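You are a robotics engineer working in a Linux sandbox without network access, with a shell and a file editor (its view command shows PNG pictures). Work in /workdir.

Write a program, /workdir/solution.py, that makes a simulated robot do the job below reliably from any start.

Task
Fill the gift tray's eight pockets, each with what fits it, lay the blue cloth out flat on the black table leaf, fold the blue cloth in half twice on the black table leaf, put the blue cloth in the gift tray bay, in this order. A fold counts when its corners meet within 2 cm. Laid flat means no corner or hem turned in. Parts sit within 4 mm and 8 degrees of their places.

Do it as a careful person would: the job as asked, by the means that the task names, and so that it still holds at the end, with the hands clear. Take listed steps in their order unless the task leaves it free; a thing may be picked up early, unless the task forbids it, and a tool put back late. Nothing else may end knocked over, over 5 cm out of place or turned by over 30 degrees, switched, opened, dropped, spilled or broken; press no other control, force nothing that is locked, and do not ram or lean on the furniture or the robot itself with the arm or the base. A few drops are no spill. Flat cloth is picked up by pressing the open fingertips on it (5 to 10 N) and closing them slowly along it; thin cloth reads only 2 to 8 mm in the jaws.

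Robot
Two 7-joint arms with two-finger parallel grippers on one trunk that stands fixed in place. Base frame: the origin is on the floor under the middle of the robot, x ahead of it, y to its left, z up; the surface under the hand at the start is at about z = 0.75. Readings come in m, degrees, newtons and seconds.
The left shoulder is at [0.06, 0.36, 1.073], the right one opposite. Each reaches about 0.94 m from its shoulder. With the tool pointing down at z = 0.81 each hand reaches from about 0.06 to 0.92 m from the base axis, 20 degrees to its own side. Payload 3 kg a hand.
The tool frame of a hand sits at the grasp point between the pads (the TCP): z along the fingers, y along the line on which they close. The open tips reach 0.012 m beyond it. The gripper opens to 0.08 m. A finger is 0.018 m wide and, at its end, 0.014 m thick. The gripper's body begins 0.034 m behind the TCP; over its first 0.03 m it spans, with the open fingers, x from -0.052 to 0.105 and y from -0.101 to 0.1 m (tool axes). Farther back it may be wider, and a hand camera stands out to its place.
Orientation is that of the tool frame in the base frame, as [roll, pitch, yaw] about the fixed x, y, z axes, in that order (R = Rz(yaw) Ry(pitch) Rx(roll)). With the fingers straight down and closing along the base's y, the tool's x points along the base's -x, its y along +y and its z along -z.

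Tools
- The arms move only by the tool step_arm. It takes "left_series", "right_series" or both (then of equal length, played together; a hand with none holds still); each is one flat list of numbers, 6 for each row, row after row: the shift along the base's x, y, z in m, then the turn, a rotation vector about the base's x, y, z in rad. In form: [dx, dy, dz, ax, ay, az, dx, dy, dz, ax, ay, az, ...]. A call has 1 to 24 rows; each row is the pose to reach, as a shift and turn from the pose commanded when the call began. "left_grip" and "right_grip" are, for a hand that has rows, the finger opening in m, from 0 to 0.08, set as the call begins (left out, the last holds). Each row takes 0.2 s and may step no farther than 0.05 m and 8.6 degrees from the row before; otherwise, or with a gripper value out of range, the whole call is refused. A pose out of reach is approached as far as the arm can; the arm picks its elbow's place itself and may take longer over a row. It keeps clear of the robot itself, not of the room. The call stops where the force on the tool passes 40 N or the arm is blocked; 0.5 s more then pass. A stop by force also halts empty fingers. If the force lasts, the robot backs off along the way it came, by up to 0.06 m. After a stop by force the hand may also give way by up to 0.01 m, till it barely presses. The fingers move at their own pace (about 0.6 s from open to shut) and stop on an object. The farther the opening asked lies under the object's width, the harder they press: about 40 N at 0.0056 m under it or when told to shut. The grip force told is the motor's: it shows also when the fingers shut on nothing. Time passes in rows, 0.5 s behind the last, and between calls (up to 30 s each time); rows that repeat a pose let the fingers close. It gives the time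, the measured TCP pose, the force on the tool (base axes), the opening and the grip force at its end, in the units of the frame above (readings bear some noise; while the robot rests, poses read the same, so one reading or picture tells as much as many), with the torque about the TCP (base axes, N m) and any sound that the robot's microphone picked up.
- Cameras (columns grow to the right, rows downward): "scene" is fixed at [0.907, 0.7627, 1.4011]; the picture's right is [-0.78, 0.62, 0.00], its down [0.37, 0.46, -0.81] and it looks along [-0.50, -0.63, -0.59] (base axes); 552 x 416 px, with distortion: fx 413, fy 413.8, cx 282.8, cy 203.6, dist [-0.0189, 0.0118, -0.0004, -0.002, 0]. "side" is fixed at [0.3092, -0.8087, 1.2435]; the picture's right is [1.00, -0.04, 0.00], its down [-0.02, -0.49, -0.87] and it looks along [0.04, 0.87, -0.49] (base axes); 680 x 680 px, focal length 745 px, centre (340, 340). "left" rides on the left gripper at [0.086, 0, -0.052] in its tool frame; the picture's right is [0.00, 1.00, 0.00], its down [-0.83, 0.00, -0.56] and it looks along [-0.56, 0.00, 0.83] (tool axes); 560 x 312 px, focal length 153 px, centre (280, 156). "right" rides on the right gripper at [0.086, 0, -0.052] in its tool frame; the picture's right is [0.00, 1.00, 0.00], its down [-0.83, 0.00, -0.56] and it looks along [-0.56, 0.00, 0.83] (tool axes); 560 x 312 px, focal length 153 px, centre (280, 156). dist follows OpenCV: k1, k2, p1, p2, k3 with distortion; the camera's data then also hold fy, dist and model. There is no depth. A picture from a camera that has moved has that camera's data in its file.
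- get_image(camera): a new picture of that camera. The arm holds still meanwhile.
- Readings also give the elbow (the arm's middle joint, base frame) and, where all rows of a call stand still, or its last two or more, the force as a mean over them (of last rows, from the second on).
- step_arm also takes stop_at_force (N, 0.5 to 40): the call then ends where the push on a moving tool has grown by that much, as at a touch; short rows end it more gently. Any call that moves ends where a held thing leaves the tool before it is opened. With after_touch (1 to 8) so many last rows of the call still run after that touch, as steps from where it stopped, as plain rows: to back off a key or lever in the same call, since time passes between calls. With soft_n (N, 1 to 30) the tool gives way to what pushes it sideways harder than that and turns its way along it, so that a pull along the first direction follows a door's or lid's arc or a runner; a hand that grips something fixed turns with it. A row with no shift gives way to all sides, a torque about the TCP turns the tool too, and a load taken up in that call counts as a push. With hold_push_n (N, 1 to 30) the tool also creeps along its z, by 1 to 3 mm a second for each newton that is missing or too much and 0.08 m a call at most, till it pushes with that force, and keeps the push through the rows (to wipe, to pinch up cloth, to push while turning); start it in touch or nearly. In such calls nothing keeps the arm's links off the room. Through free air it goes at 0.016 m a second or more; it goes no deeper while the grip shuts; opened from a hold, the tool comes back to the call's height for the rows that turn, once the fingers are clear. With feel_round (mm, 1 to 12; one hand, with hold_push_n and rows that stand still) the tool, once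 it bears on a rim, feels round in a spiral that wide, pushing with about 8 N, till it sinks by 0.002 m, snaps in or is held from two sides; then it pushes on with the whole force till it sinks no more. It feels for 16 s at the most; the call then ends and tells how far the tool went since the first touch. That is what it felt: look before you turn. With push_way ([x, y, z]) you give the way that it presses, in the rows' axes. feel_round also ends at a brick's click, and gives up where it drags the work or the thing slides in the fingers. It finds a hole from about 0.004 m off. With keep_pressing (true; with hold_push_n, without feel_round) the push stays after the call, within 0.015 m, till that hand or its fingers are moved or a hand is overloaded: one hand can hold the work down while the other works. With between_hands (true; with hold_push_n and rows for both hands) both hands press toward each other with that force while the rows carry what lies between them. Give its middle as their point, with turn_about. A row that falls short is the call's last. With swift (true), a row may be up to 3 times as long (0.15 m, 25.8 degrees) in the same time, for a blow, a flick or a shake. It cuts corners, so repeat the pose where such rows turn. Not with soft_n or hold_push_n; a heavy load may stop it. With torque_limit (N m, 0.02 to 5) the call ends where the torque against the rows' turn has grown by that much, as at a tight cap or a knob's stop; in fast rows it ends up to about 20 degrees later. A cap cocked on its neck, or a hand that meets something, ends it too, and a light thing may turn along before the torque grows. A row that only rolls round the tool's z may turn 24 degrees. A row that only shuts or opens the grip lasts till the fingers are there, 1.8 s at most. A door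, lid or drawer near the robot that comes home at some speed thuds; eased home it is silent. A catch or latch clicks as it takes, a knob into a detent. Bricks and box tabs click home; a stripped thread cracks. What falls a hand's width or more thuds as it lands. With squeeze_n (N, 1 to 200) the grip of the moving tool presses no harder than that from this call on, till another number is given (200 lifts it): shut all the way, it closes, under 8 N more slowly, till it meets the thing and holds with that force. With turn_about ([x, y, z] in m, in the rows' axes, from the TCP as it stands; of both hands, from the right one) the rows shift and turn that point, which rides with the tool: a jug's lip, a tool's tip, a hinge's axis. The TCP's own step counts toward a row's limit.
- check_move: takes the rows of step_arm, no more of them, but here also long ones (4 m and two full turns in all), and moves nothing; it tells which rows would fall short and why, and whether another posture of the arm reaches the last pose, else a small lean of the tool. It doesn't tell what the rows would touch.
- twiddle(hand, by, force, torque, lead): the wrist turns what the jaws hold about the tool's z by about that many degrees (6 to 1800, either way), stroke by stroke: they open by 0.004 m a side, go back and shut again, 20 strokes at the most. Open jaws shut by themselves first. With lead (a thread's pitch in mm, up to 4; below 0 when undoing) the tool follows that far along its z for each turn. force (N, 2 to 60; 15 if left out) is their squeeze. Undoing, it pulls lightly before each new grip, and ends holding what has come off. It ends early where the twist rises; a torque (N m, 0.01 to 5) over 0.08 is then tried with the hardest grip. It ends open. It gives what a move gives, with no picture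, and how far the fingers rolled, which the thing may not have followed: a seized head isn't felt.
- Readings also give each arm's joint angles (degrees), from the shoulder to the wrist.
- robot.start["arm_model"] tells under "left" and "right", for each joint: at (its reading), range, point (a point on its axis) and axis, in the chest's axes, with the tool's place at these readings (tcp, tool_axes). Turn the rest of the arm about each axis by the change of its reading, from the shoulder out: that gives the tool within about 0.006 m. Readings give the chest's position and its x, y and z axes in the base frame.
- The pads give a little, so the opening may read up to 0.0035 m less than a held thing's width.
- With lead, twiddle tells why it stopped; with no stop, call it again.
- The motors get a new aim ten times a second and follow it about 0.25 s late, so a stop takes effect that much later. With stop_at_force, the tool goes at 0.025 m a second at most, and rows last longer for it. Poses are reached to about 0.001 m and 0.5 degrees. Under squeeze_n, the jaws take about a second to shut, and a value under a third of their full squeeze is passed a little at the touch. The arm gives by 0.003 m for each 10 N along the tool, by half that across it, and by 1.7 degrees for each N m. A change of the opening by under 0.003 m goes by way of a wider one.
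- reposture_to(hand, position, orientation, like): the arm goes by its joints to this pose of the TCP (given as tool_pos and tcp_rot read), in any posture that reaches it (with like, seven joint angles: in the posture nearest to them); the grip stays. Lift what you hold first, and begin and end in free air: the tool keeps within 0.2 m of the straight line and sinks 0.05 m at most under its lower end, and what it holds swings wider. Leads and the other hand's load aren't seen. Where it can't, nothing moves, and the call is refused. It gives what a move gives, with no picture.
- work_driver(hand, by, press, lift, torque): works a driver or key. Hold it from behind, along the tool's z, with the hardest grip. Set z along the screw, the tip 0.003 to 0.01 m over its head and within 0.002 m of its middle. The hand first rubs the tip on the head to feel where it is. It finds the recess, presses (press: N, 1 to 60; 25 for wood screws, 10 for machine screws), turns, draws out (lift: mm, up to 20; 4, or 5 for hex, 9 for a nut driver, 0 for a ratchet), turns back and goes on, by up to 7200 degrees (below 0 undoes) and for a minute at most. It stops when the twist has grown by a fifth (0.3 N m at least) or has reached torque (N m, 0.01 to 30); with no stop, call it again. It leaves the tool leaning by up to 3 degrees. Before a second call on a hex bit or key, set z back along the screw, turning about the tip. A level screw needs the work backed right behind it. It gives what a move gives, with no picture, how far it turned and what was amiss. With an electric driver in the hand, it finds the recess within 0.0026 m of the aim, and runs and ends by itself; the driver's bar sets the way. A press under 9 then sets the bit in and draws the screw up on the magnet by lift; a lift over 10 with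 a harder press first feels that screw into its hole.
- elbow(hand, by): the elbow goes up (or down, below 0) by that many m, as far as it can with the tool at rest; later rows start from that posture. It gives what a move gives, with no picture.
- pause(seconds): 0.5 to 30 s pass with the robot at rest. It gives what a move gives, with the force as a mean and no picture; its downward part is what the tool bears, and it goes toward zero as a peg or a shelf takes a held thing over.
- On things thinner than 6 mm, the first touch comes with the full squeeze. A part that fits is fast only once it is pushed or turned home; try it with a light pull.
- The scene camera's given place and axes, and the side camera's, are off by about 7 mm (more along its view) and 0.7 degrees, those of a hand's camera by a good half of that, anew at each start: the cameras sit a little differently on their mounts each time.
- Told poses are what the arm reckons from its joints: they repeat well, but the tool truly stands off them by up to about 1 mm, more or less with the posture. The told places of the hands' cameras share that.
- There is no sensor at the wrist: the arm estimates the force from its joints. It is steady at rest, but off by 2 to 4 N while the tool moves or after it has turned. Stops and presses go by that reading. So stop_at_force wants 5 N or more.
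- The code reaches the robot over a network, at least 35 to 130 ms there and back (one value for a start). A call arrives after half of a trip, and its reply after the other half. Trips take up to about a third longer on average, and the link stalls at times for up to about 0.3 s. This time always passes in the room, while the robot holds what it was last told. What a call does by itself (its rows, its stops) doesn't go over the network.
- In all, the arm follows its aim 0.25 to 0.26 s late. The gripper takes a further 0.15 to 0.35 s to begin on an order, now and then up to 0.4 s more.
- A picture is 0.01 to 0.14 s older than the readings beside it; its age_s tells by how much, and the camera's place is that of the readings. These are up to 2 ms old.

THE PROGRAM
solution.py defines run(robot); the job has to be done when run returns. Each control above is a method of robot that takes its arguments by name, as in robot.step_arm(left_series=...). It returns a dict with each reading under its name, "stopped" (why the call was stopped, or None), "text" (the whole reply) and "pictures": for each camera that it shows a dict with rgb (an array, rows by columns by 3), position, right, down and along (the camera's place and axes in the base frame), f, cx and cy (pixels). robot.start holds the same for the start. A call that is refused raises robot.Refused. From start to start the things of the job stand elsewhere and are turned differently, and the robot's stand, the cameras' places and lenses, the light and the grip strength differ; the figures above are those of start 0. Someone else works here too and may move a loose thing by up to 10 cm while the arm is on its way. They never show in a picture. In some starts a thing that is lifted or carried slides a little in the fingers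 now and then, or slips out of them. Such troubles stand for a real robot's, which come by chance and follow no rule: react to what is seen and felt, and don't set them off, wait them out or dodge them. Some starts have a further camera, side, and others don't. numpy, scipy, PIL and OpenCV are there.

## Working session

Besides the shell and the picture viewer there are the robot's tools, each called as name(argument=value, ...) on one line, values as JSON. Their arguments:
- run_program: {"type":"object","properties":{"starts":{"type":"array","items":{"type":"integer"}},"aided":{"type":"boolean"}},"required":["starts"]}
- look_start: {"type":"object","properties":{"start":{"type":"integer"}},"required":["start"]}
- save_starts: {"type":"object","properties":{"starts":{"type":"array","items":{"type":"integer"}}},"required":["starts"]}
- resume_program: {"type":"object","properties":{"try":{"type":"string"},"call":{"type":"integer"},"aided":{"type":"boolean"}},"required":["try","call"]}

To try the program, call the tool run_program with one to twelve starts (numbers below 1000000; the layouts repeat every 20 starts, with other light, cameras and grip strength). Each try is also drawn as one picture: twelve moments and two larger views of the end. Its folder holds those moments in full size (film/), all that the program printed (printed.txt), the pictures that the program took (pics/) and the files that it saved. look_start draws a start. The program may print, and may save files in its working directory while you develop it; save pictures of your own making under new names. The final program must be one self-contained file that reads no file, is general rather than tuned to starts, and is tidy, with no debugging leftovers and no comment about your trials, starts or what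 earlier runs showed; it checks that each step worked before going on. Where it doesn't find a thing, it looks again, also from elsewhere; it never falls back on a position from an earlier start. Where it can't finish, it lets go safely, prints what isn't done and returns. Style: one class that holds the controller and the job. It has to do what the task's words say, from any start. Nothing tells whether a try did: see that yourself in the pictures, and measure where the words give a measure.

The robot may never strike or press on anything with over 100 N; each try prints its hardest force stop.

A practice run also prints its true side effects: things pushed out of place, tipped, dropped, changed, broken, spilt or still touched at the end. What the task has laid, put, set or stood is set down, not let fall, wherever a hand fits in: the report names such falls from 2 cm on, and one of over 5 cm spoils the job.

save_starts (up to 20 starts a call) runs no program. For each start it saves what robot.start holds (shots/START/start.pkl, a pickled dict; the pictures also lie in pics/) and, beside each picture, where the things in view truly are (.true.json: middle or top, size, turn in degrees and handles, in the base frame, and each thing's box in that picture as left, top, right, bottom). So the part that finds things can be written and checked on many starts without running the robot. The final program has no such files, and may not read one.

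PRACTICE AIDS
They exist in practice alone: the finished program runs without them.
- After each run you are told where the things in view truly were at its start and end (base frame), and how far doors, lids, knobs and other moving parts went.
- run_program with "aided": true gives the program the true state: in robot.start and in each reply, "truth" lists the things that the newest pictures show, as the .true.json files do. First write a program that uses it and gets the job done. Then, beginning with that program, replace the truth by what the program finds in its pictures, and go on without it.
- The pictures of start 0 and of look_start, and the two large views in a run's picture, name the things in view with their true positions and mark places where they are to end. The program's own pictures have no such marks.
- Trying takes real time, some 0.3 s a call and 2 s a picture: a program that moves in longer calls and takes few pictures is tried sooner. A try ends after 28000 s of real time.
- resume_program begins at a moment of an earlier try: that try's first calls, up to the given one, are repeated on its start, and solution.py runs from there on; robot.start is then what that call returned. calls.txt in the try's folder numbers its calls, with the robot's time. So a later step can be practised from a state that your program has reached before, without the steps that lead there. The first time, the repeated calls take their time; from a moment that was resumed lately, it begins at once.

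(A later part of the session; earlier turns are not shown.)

View /workdir/tmp/a.png

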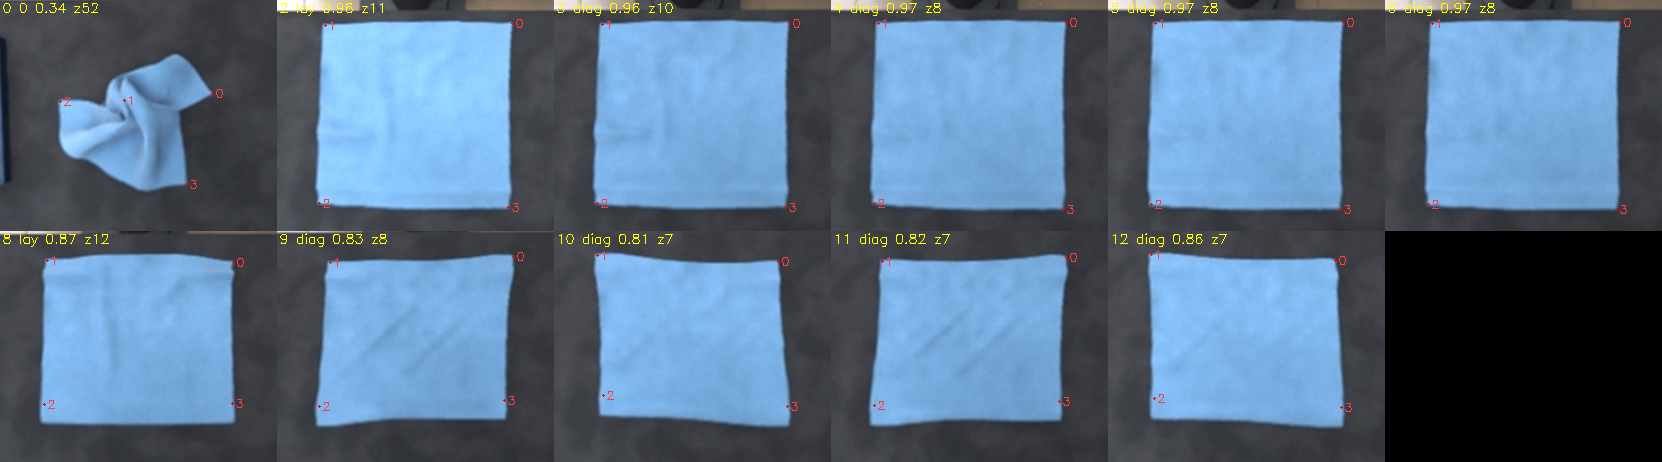

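```bash
cd /workdir && ls && wc -l src/*.py && cat src/a_head.py src/b_geom.py
```

```text
__pycache__
build.py
core.py
cs.py
cv.py
dev0.py
devlog.py
ed.py
exp.py
off.py
pics
runs
sh.py
shots
show.py
sol_full.py
solution.py
src
start0
su.py
tmp
tools_a.py
zoom.py
zoom2.py
   78 src/a_head.py
   54 src/b_geom.py
  104 src/c_move.py
  208 src/d_see.py
  139 src/e_find.py
  266 src/f_parts.py
   63 src/g_cloth_see.py
   83 src/h_cloth.py
    8 src/z_run.py
 1003 total
"""Packs the gift tray: eight parts into their pockets, then the cloth, folded twice, into the bay.

A hand's pose is (x, y, z, yaw, lean) in m and degrees. At yaw 0 and lean 0 the fingers point
down, close along y, and the hand's camera is on the robot's side; lean turns the hand about the
line on which the fingers close. A thing's pose is (x, y, z of its foot, yaw, pitch).
"""
from itertools import product
from types import SimpleNamespace as Record

import cv2
import numpy as np
from scipy import ndimage
from scipy.optimize import least_squares
from scipy.spatial.transform import Rotation

HANDS = ("left", "right")
SIDE = {"left": 1, "right": -1}
TABLE = 0.75
TIP = 0.012                   # the fingertips reach this far beyond the TCP
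TRAVEL = TABLE + 0.1          # TCP height at which a held part clears all that lies on the leaf
HOVER = np.array([0, 0, 0.04, 0, 0])
GRIP_DEPTH = 0.008            # how far the fingertips reach down a part's sides
LEANS = (0, 8, -8, 16, 24)
LEAF = np.array([0.32, 1.28])
CLOTH = 0.24                  # the side of the square cloth
HEM_INSET, EDGE_INSET = 0.013, 0.023   # from a corner to its pinch: along the held hem, and across it
TOUCH = TABLE + TIP + 0.002   # TCP height at which the fingertips touch flat cloth

# The tray in its own frame: the bay lies toward +y, the foam insert toward -y.
TRAY = np.array([0.186, 0.284])
TRAY_FLOOR, FOAM_TOP, TRAY_RIM = 0.0036, 0.013, 0.016
FOAM_X, FOAM_Y = 0.09, (-0.139, -0.021)
BAY, BAY_Y = np.array([0.176, 0.158]), 0.0585

# The parts in packing order, which keeps the fingers clear of those already packed.
# body: the coloured block or pot that is gripped; edge: its rounding; nose: what stands out from its +x end;
# turns: in how many ways it fits its pocket (0: round); jaws: the hand's yaws in the tray's frame
# that leave room for the fingers; colour: ranges of hue, saturation, and brightness over the leaf's.
PARTS = {
    "mini driver": Record(body=(0.050, 0.016, 0.016), edge=0.0025, nose=(0.034, 0.003), turns=2,
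                          pocket=(-0.042, -0.037), jaws=(0,), colour=((-10, 11), (0.38, 1), (1.2, 2.2))),
    "lens brush": Record(body=(0.046, 0.020, 0.018), edge=0.003, nose=(0.022, 0.015), turns=2,
                         pocket=(0.051, -0.037), jaws=(0,), colour=((40, 66), (0.35, 1), (1.8, 2.8))),
    "hook box": Record(body=(0.040, 0.028, 0.018), edge=0.0002, nose=None, turns=2,
                       pocket=(-0.064, -0.116), jaws=(0, 90), colour=((-60, -5), (0.08, 0.45), (1.6, 3))),
    "wax cube": Record(body=(0.024, 0.024, 0.022), edge=0.0015, nose=None, turns=4,
                       pocket=(-0.018, -0.116), jaws=(0,), colour=((88, 138), (0.25, 1), (1.1, 2))),
    "screw vial": Record(body=(0.022, 0.022, 0.026), edge=0.001, nose=None, turns=0,
                         pocket=(0.068, -0.121), jaws=(0, 90), colour=((0, 360), (0, 0.2), (1.7, 2.4))),
    "pad pot": Record(body=(0.031, 0.031, 0.020), edge=0.001, nose=None, turns=0,
                      pocket=(0.024, -0.115), jaws=(0,), colour=((20, 39), (0.35, 1), (2.3, 3.3))),
    "gel pot": Record(body=(0.040, 0.040, 0.022), edge=0.001, nose=None, turns=0,
                      pocket=(0.062, -0.079), jaws=(90,), colour=((243, 298), (0.15, 1), (1.3, 2.2))),
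    "cleaner bottle": Record(body=(0.066, 0.026, 0.026), edge=0.003, nose=(0.030, 0.02), turns=2,
                             pocket=(-0.036, -0.075), jaws=(0,), colour=((148, 184), (0.22, 1), (1.3, 2.2))),
}
CLOTH_COLOUR = ((190, 226), (0.16, 0.8), (1.2, 2))
TRAY_COLOUR = ((195, 230), (0.2, 1), (0.6, 1))
FOAM_COLOUR = ((0, 360), (0, 0.28), (1.9, 2.8))


class GiftTrayPacker:
    """Drives both arms, reads the hands' cameras and does the job."""

    def __init__(self, robot):
        self.robot = robot
        self.reading = robot.pause(seconds=0.5)
        self.ordered = {hand: self.measured(hand) for hand in HANDS}
        self.pose = {hand: np.r_[self.ordered[hand][0], 0, 0] for hand in HANDS}
        self.mount = {hand: np.zeros(6) for hand in HANDS}
        self.leaf = None
        self.tray = None
        self.cloth_at = None
        self.seen = {}
        self.failed = []
        self.moved = []
        self.packed = set()

    # ------------------------------------------------------------------ geometry

    @staticmethod
    def wrap(angle, about=0.0, period=360.0):
        return (angle - about + period / 2) % period - period / 2 + about

    @staticmethod
    def heading(yaw):
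        return np.array([np.cos(np.radians(yaw)), np.sin(np.radians(yaw))])

    @staticmethod
    def bearing(vector):
        return np.degrees(np.arctan2(vector[1], vector[0]))

    @staticmethod
    def axes(pose):
        """The rotation matrix of a thing's pose."""
        (cy, cp), (sy, sp) = np.cos(np.radians(pose[3:5])), np.sin(np.radians(pose[3:5]))
        return np.array([[cy * cp, -sy, cy * sp], [sy * cp, cy, sy * sp], [-sp, 0, cp]])

    def tool_turn(self, pose):
        return Rotation.from_matrix(self.axes(pose) * [-1, 1, -1])

    def to_base(self, pose, points):
        return np.asarray(points) @ self.axes(pose).T + pose[:3]

    def to_own(self, pose, points):
        return (np.asarray(points) - pose[:3]) @ self.axes(pose)

    @staticmethod
    def at_height(pose, z):
        return np.r_[pose[:2], z, pose[3:]]

    @staticmethod
    def box(xs, ys, zs):
        return np.array(list(product(xs, ys, zs)))

    @staticmethod
    def shoulder(hand):
        return np.array([0.06, 0.36 * SIDE[hand], 1.073])

    def hand_pose(self, hand, point, yaw, lean=0.0):
        """The pose with its yaw brought into the range of the wrist."""
        outward = self.bearing(np.asarray(point[:2]) - self.shoulder(hand)[:2])
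        return np.r_[point, self.wrap(yaw, outward + 45), lean]

    def strain(self, hand, pose):
        """0 where the arm is at ease, growing toward 1 at the end of its reach or wrist turn."""
        way = pose[:3] - self.shoulder(hand)
        own = way @ self.axes(pose)
        wrist = np.hypot(np.hypot(*own[:2]) - 0.088, own[2] + 0.207)
        twist = abs(pose[3] - self.bearing(way) - 45)
        return max(0, (0.235 - wrist) / 0.045, (wrist - 0.66) / 0.035, (twist + abs(pose[4]) - 140) / 22)
```

```bash
cd /workdir && cat src/c_move.py src/d_see.py
```

```text
    # ------------------------------------------------------------------ motion

    def measured(self, hand):
        return (np.array(self.reading[hand + "_tool_pos"]),
                Rotation.from_euler("xyz", self.reading[hand + "_tcp_rot"], degrees=True))

    def gap(self, hand):
        return self.reading[hand + "_finger_gap"]

    def move(self, ways, step=0.045, grip=None, rest=0, **options):
        """Takes each hand through its list of poses, all together. Tells whether they arrived."""
        for _ in range(12):
            rows = {hand: [self.pose[hand]] for hand in ways}
            for goals in zip(*ways.values()):
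                spans = [goal - rows[hand][-1] for hand, goal in zip(ways, goals)]
                count = max(max(np.linalg.norm(s[:3]) / step, np.linalg.norm(s[3:]) / 7, 1) for s in spans)
                for hand, goal in zip(ways, goals):
                    rows[hand] += list(np.linspace(rows[hand][-1], goal, int(np.ceil(count - 1e-6)) + 1)[1:])
            rows, rest = {hand: poses[1:] + poses[-1:] * rest for hand, poses in rows.items()}, 0
            if not self.send({hand: poses[:24] for hand, poses in rows.items()}, grip, options):
                return False
            ways = {hand: poses[24:] for hand, poses in rows.items()}
            if not any(ways.values()):
                misses = np.array([self.pose[hand] - poses[-1] for hand, poses in rows.items()])
                return bool((np.abs(misses) < (0.006, 0.006, 0.1 if "hold_push_n" in options else 0.006, 4, 4)).all())
        return False

    def send(self, rows, grip, options):
        """One call of step_arm; keeps track of the pose that the robot counts the next rows from."""
        call, ends = dict(options), {}
        for hand, poses in rows.items():
            place, turn = self.ordered[hand]
            shifts = [np.r_[p[:3] - place, (self.tool_turn(p) * turn.inv()).as_rotvec()] for p in poses]
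            call[hand + "_series"] = np.ravel(shifts).tolist()
            ends[hand] = np.array(poses[-1])
            if grip is not None:
                call[hand + "_grip"] = float(grip)
        self.reading = self.robot.step_arm(**call)
        stopped = bool(self.reading["stopped"])
        for hand, end in ends.items():
            place, turn = self.measured(hand)
            if (self.tool_turn(end) * turn.inv()).magnitude() > 0.025:
                yaw, lean, _ = Rotation.from_matrix(turn.as_matrix() * [-1, 1, -1]).as_euler("ZYX", degrees=True)
                end[3:] = self.wrap(yaw, end[3]), lean
            if stopped or "hold_push_n" in options or np.linalg.norm(place - end[:3]) > 0.003:
                end[:3] = place
            self.pose[hand], self.ordered[hand] = end, (end[:3].copy(), self.tool_turn(end))
        return not stopped

    def go(self, hand, *poses, **options):
        return self.move({hand: poses or [self.pose[hand]]}, **options)

    def travel(self, goals, **options):
        """Up, across around the shoulder, and down to each hand's goal."""
        ways = {}
        for hand, goal in goals.items():
            start, end = (self.at_height(p, max(p[2], TRAVEL)) for p in (self.pose[hand], goal))
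            middle = (start + end) / 2
            if np.linalg.norm(end[:2] - start[:2]) > 0.15:
                middle[:2] = self.in_reach(hand, middle[:2])
            ways[hand] = [start, middle, end, goal]
        return self.move(ways, **options)

    def lower(self, hand, goal, **options):
        """Goes down to the goal; an arm that is cramped near its shoulder swings its elbow aside for it."""
        if self.go(hand, goal, **options):
            return True
        if self.reading["stopped"]:
            return False
        self.reading = self.robot.elbow(hand=hand, by=-0.08)
        return self.go(hand, goal, **options)

    def settle(self, hand, goal):
        """Goes to the pose and takes out what error the joints tell."""
        if not self.lower(hand, goal, step=0.015, rest=1):
            return False
        for _ in range(3):
            place, turn = self.measured(hand)
            error = np.r_[goal[:2] - place[:2], 0, (self.tool_turn(goal) * turn.inv()).as_rotvec(degrees=True)[2], 0]
            if np.linalg.norm(error[:2]) < 0.0004 and abs(error[3]) < 0.25:
                break
            self.go(hand, self.pose[hand] + 0.6 * np.clip(error, -1, 1), step=0.015)
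        return True

    def in_reach(self, hand, spot):
        way = spot - self.shoulder(hand)[:2]
        return spot + way * (np.clip(np.linalg.norm(way), 0.32, 0.74) / np.linalg.norm(way) - 1)

    def lookout(self, hand, spot, height, yaw=0.0):
        """A pose from which the camera sees the spot on the table from about that height."""
        point = self.in_reach(hand, np.asarray(spot[:2]) + 0.063 * self.heading(yaw))
        return self.hand_pose(hand, np.r_[point, TABLE + height - 0.078], yaw, 20)

    def park(self, hand):
        """Puts the hand aside, with its elbow up."""
        goal = np.array([0.38, 0.58 * SIDE[hand], TABLE + 0.28, 0, 0])
        if np.abs(self.pose[hand] - goal).max() > 0.01:
            self.travel({hand: goal})
        if abs(self.reading[hand + "_joint angles"][2]) > 55:
            self.reading = self.robot.elbow(hand=hand, by=0.3)

    def make_room(self, hand):
        self.park("left" if hand == "right" else "right")

    # ------------------------------------------------------------------ pictures

    def look(self, hand):
        """A picture from the hand, with its colours scaled so that the black leaf reads (1, 1, 1)."""
        picture = self.robot.get_image(camera=hand)["pictures"][hand]
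        rgb = np.asarray(picture["rgb"], np.float32)
        sample = cv2.blur(rgb, (5, 5))[:200:3, ::3].reshape(-1, 3)
        grey = sample[np.ptp(sample, axis=1) <= 0.25 * sample.max(1)]
        level = grey.sum(1)
        rgb = rgb / np.maximum(grey[level <= 1.6 * np.percentile(level, 25)].mean(0), 1)
        return Record(hand=hand, rgb=rgb, hsv=cv2.cvtColor(cv2.GaussianBlur(rgb, (0, 0), 0.7), cv2.COLOR_RGB2HSV),
                      axes=np.c_[picture["right"], picture["down"], picture["along"]],
                      place=np.array(picture["position"]), f=picture["f"],
                      centre=np.array([picture["cx"], picture["cy"]]) - 0.5,
                      tool=self.measured(hand), gap=self.gap(hand))

    def camera(self, view):
        """The camera's axes and place, corrected for the way that it sits on its mount."""
        mount = self.mount[view.hand]
        return view.axes @ cv2.Rodrigues(np.radians(mount[:3]))[0], view.place + view.axes @ mount[3:]

    def project(self, view, points):
        axes, place = self.camera(view)
        own = (points - place) @ axes
        return own[..., :2] / np.maximum(own[..., 2:], 0.005) * view.f + view.centre

    def shade(self, view, solids=()):
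        """The pixels that the gripper or one of the convex solids covers."""
        place, turn = view.tool
        finger = np.r_[self.box((-0.011, 0.011), (0, 0.015), (TIP,)), self.box((-0.012, 0.012), (0, 0.03), (-0.04,))]
        gripper = [(finger + [0, view.gap / 2, 0]) * [1, side, 1] for side in (-1, 1)]
        gripper.append(self.box((-0.03, 0.03), (-0.11, 0.11), (-0.036, -0.06)))
        mask = np.zeros(view.rgb.shape[:2], np.uint8)
        for solid in [turn.apply(piece) + place for piece in gripper] + list(solids):
            cv2.fillConvexPoly(mask, cv2.convexHull(self.project(view, solid).round().astype(np.int32)), 1)
        return cv2.dilate(mask, np.ones((5, 5), np.uint8))

    @staticmethod
    def likeness(view, colour):
        """From 0 to 1 for each pixel: how well it has the colour."""
        (hue0, hue1), (sat0, sat1), (dim, bright) = colour
        hue, sat, value = cv2.split(view.hsv)
        fits = ((hue - hue0) % 360 <= hue1 - hue0) & (sat >= sat0) & (sat <= sat1)
        return fits * np.clip((value - dim) / (bright - dim), 0, 1)

    @staticmethod
    def bare(view):
        """The pixels that look like the black leaf."""
        return (view.hsv[..., 2] < 1.7) & (view.hsv[..., 1] < 0.3)

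    @staticmethod
    def grid(centre, size, cell):
        """The spots of a map of the table; x runs down its rows, y along them."""
        xs, ys = (c + cell * np.arange(-(s / 2 // cell), s / 2 // cell + 1) for c, s in zip(centre, size))
        return np.dstack(np.meshgrid(xs, ys, indexing="ij"))

    def chart(self, view, image, spots, z, unseen=0.0):
        """Redraws an image of the view as a map of the level z."""
        pixels = self.project(view, np.dstack([spots, np.full(spots.shape[:2], z)])).astype(np.float32)
        image = image.astype(np.float32)
        image[self.shade(view) > 0] = unseen
        return cv2.remap(image, pixels, None, cv2.INTER_LINEAR, borderValue=unseen)

    def outside(self, spots, centre, size, yaw=0.0):
        """How far each spot lies outside the rectangle; below 0 within it."""
        own = (spots - centre[:2]) @ np.c_[self.heading(yaw), self.heading(yaw + 90)]
        return (np.abs(own) - np.asarray(size[:2]) / 2).max(-1)

    @staticmethod
    def contrast(chart, within, around):
        """For each spot of a map: its mean within a shape set there, less its mean around the shape."""
        kernel = within / within.sum() - around / around.sum()
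        return cv2.filter2D(chart, -1, kernel.astype(np.float32), borderType=cv2.BORDER_CONSTANT)

    # ------------------------------------------------------------------ fitting outlines

    @staticmethod
    def body(name):
        """Points that span the part's body with its rounded edges, in its own frame."""
        part = PARTS[name]
        half, arc = np.array(part.body) / 2 - part.edge, np.radians([0, 30, 60, 90])
        if part.turns:
            corner = half + part.edge * np.array([[np.cos(a) * np.cos(b), np.sin(a) * np.cos(b), np.sin(b)]
                                                  for a in arc for b in arc])
        else:
            corner = np.array([[r * np.cos(a), r * np.sin(a), z] for a in np.radians(range(0, 91, 10))
                               for r, z in half[1:] + part.edge * np.c_[np.cos(arc), np.sin(arc)]])
        return np.vstack([corner * signs for signs in product((-1, 1), repeat=3)]) + [0, 0, part.body[2] / 2]

    def nose(self, name):
        length, _, height = PARTS[name].body
        reach, thick = PARTS[name].nose
        return self.box((0, reach), (-thick / 2, thick / 2), (-thick / 2, thick / 2)) + [length / 2, 0, height / 2]

    def solids(self, name, pose):
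        pieces = [self.body(name)] + ([self.nose(name)] if PARTS[name].nose else [])
        return [self.to_base(pose, piece) for piece in pieces]

    @staticmethod
    def along(corners, spacing):
        """Evenly spaced points on a closed polygon, and the polygon's direction at each."""
        sides = np.roll(corners, -1, 0) - corners
        lengths = np.linalg.norm(sides, axis=1)
        marks = np.arange(spacing / 2, lengths.sum(), spacing)
        which = np.searchsorted(np.cumsum(lengths), marks)
        ways = sides[which] / lengths[which, None]
        return corners[which] + ways * (marks - (np.cumsum(lengths) - lengths)[which])[:, None], ways

    def part_outline(self, name, pose, view, sunk):
        """The silhouette of the part's body above the level sunk: points and directions."""
        body, (length, _, height) = self.body(name), PARTS[name].body
        pixels = self.project(view, self.to_base(pose, body)).astype(np.float32)
        points, ways = self.along(body[cv2.convexHull(pixels, clockwise=True, returnPoints=False).ravel()], 0.0015)
        under_nose = bool(PARTS[name].nose) & (points[:, 0] > length / 2 - 0.004) & (points[:, 2] < 0.7 * height)
        shown = (points[:, 2] >= sunk) & ~under_nose
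        return points[shown], ways[shown], []

    def tray_outline(self, pose, view, held=()):
        """The rims of the foam and its pockets: points, directions, and the solids that may hide them."""
        foam = self.box((-FOAM_X, FOAM_X), FOAM_Y, (FOAM_TOP,))[[0, 2, 3, 1]]
        points, ways = self.along(foam, 0.004)
        eye = self.to_own(pose, self.camera(view)[1])
        behind_wall = (np.cross(ways, eye - points)[:, 2] < 0) & (ways[:, 0] > -0.5)
        points[behind_wall, 2] = TRAY_RIM
        rims, solids = [(points, ways)], list(held)
        for name, part in PARTS.items():
            x, y = (part.body[0] + (part.nose or (0,))[0]) / 2 + 0.001, part.body[1] / 2 + 0.001
            middle = np.r_[part.pocket, 0]
            if name in self.packed:
                solids.append(self.to_base(pose, self.box((-x, x), (-y, y), (FOAM_TOP, TRAY_FLOOR + part.body[2])) + middle))
            elif part.turns:
                rims.append(self.along(self.box((-x, x), (-y, y), (FOAM_TOP,))[[0, 1, 3, 2]] + middle, 0.004))
            else:
                ring = np.array([np.r_[self.heading(-a) * x, FOAM_TOP] for a in range(0, 360, 10)])
                rims.append(self.along(ring + middle, 0.004))
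        return *(np.vstack(column) for column in zip(*rims)), solids

    def find_edges(self, view, pose, outline, reach, bright):
        """Looks for an edge across the outline at each of its points, up to reach pixels away.

        The thing lies to the left of its outline. It is brighter than what is beside it, or else
        is told from that by its colour.
        """
        points, ways, solids = outline(pose, view)
        pixels = self.project(view, self.to_base(pose, points))
        shown = ndimage.map_coordinates(self.shade(view, solids), pixels.T[::-1], order=0, cval=1) == 0
        points, ways, pixels = points[shown], ways[shown], pixels[shown]
        if len(points) < 8:
            return None
        tangents = self.project(view, self.to_base(pose, points + 1e-4 * ways)) - pixels
        normals = tangents[:, ::-1] * [-1, 1] / np.maximum(np.linalg.norm(tangents, axis=1), 1e-9)[:, None]
        offsets = np.arange(-reach - 0.75, reach + 0.76, 0.125)
        lines = (pixels[:, None] + normals[:, None] * offsets[:, None]).astype(np.float32)
        profiles = cv2.remap(cv2.GaussianBlur(view.rgb, (0, 0), 0.5), lines, None, cv2.INTER_CUBIC,
                             borderMode=cv2.BORDER_REPLICATE)
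        if bright:
            tint = np.tile([1.0, 1.0, 0.0], (len(points), 1))
        else:
            tint = np.median(profiles[:, 0], axis=0) - profiles[:, -4:].mean(1)
            tint -= 0.75 * tint.mean(1, keepdims=True)
        levels = np.einsum("ijk,ik->ij", profiles, tint / np.maximum(np.linalg.norm(tint, axis=1), 1e-6)[:, None])
        drops, offsets = levels[:, :-12] - levels[:, 12:], offsets[6:-6]
        best = (drops * np.exp(-(offsets / reach) ** 2 / (2 if reach > 3 else 20))).argmax(1)
        found = (drops.max(1) > 0.12) & (np.abs(offsets[best]) < reach)
        return Record(view=view, points=points[found], normals=normals[found], count=len(points),
                      pixels=(pixels + normals * offsets[best, None])[found])

    def fit(self, views, outline, pose, play, reaches=(5, 3, 2), bright=False, mount_play=None, seeds=None):
        """Moves the outline onto the edges in the views; with mount_play, the camera on its mount too.

        play tells how far the pose may be off, along and about the thing's own axes; seeds tell
        where the thing seems to be in each view. Returns the pose and the share of the outline
        that lies on an edge in the worst view.
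        """
        hand, start, share = views[0].hand, np.array(pose, float), 0.0
        play = np.r_[play, np.zeros(6) if mount_play is None else mount_play]
        mount, free = self.mount[hand].copy(), np.flatnonzero(play)

        def apply(values):
            change = np.zeros(11)
            change[free] = values * play[free]
            self.mount[hand] = mount + change[5:]
            return np.r_[self.to_base(start, change[:3]), start[3:] + change[3:5]]

        def misses(values, matches):
            at = apply(values)
            return [((self.project(m.view, self.to_base(at, m.points)) - m.pixels) * m.normals).sum(1) for m in matches]

        values = np.zeros(len(free))
        for reach in reaches:
            poses, seeds = seeds or [apply(values)] * len(views), None
            matches = [self.find_edges(view, at, outline, reach, bright) for view, at in zip(views, poses)]
            matches = [match for match in matches if match]
            if not matches:
                return apply(0 * values), 0.0
            values = least_squares(lambda v: np.concatenate(misses(v, matches) + [np.tile(v / 4, 16)]), values,
                                   loss="cauchy", f_scale=reach / 3).x
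            share = min((np.abs(miss) < 1.2).sum() / m.count for miss, m in zip(misses(values, matches), matches))
        return apply(values), share

    def fit_part(self, name, views, pose, play=(0.01, 0.01, 0, 10, 0), sunk=-1.0, **options):
        play = np.multiply(play, [1, 1, 1, PARTS[name].turns > 0, PARTS[name].turns > 0])
        return self.fit(views, lambda at, view: self.part_outline(name, at, view, sunk), pose, play, **options)

    def fit_tray(self, views, pose, held=(), **options):
        return self.fit(views, lambda at, view: self.tray_outline(at, view, held), pose, (0.01, 0.01, 0, 4, 0),
                        bright=True, **options)
```

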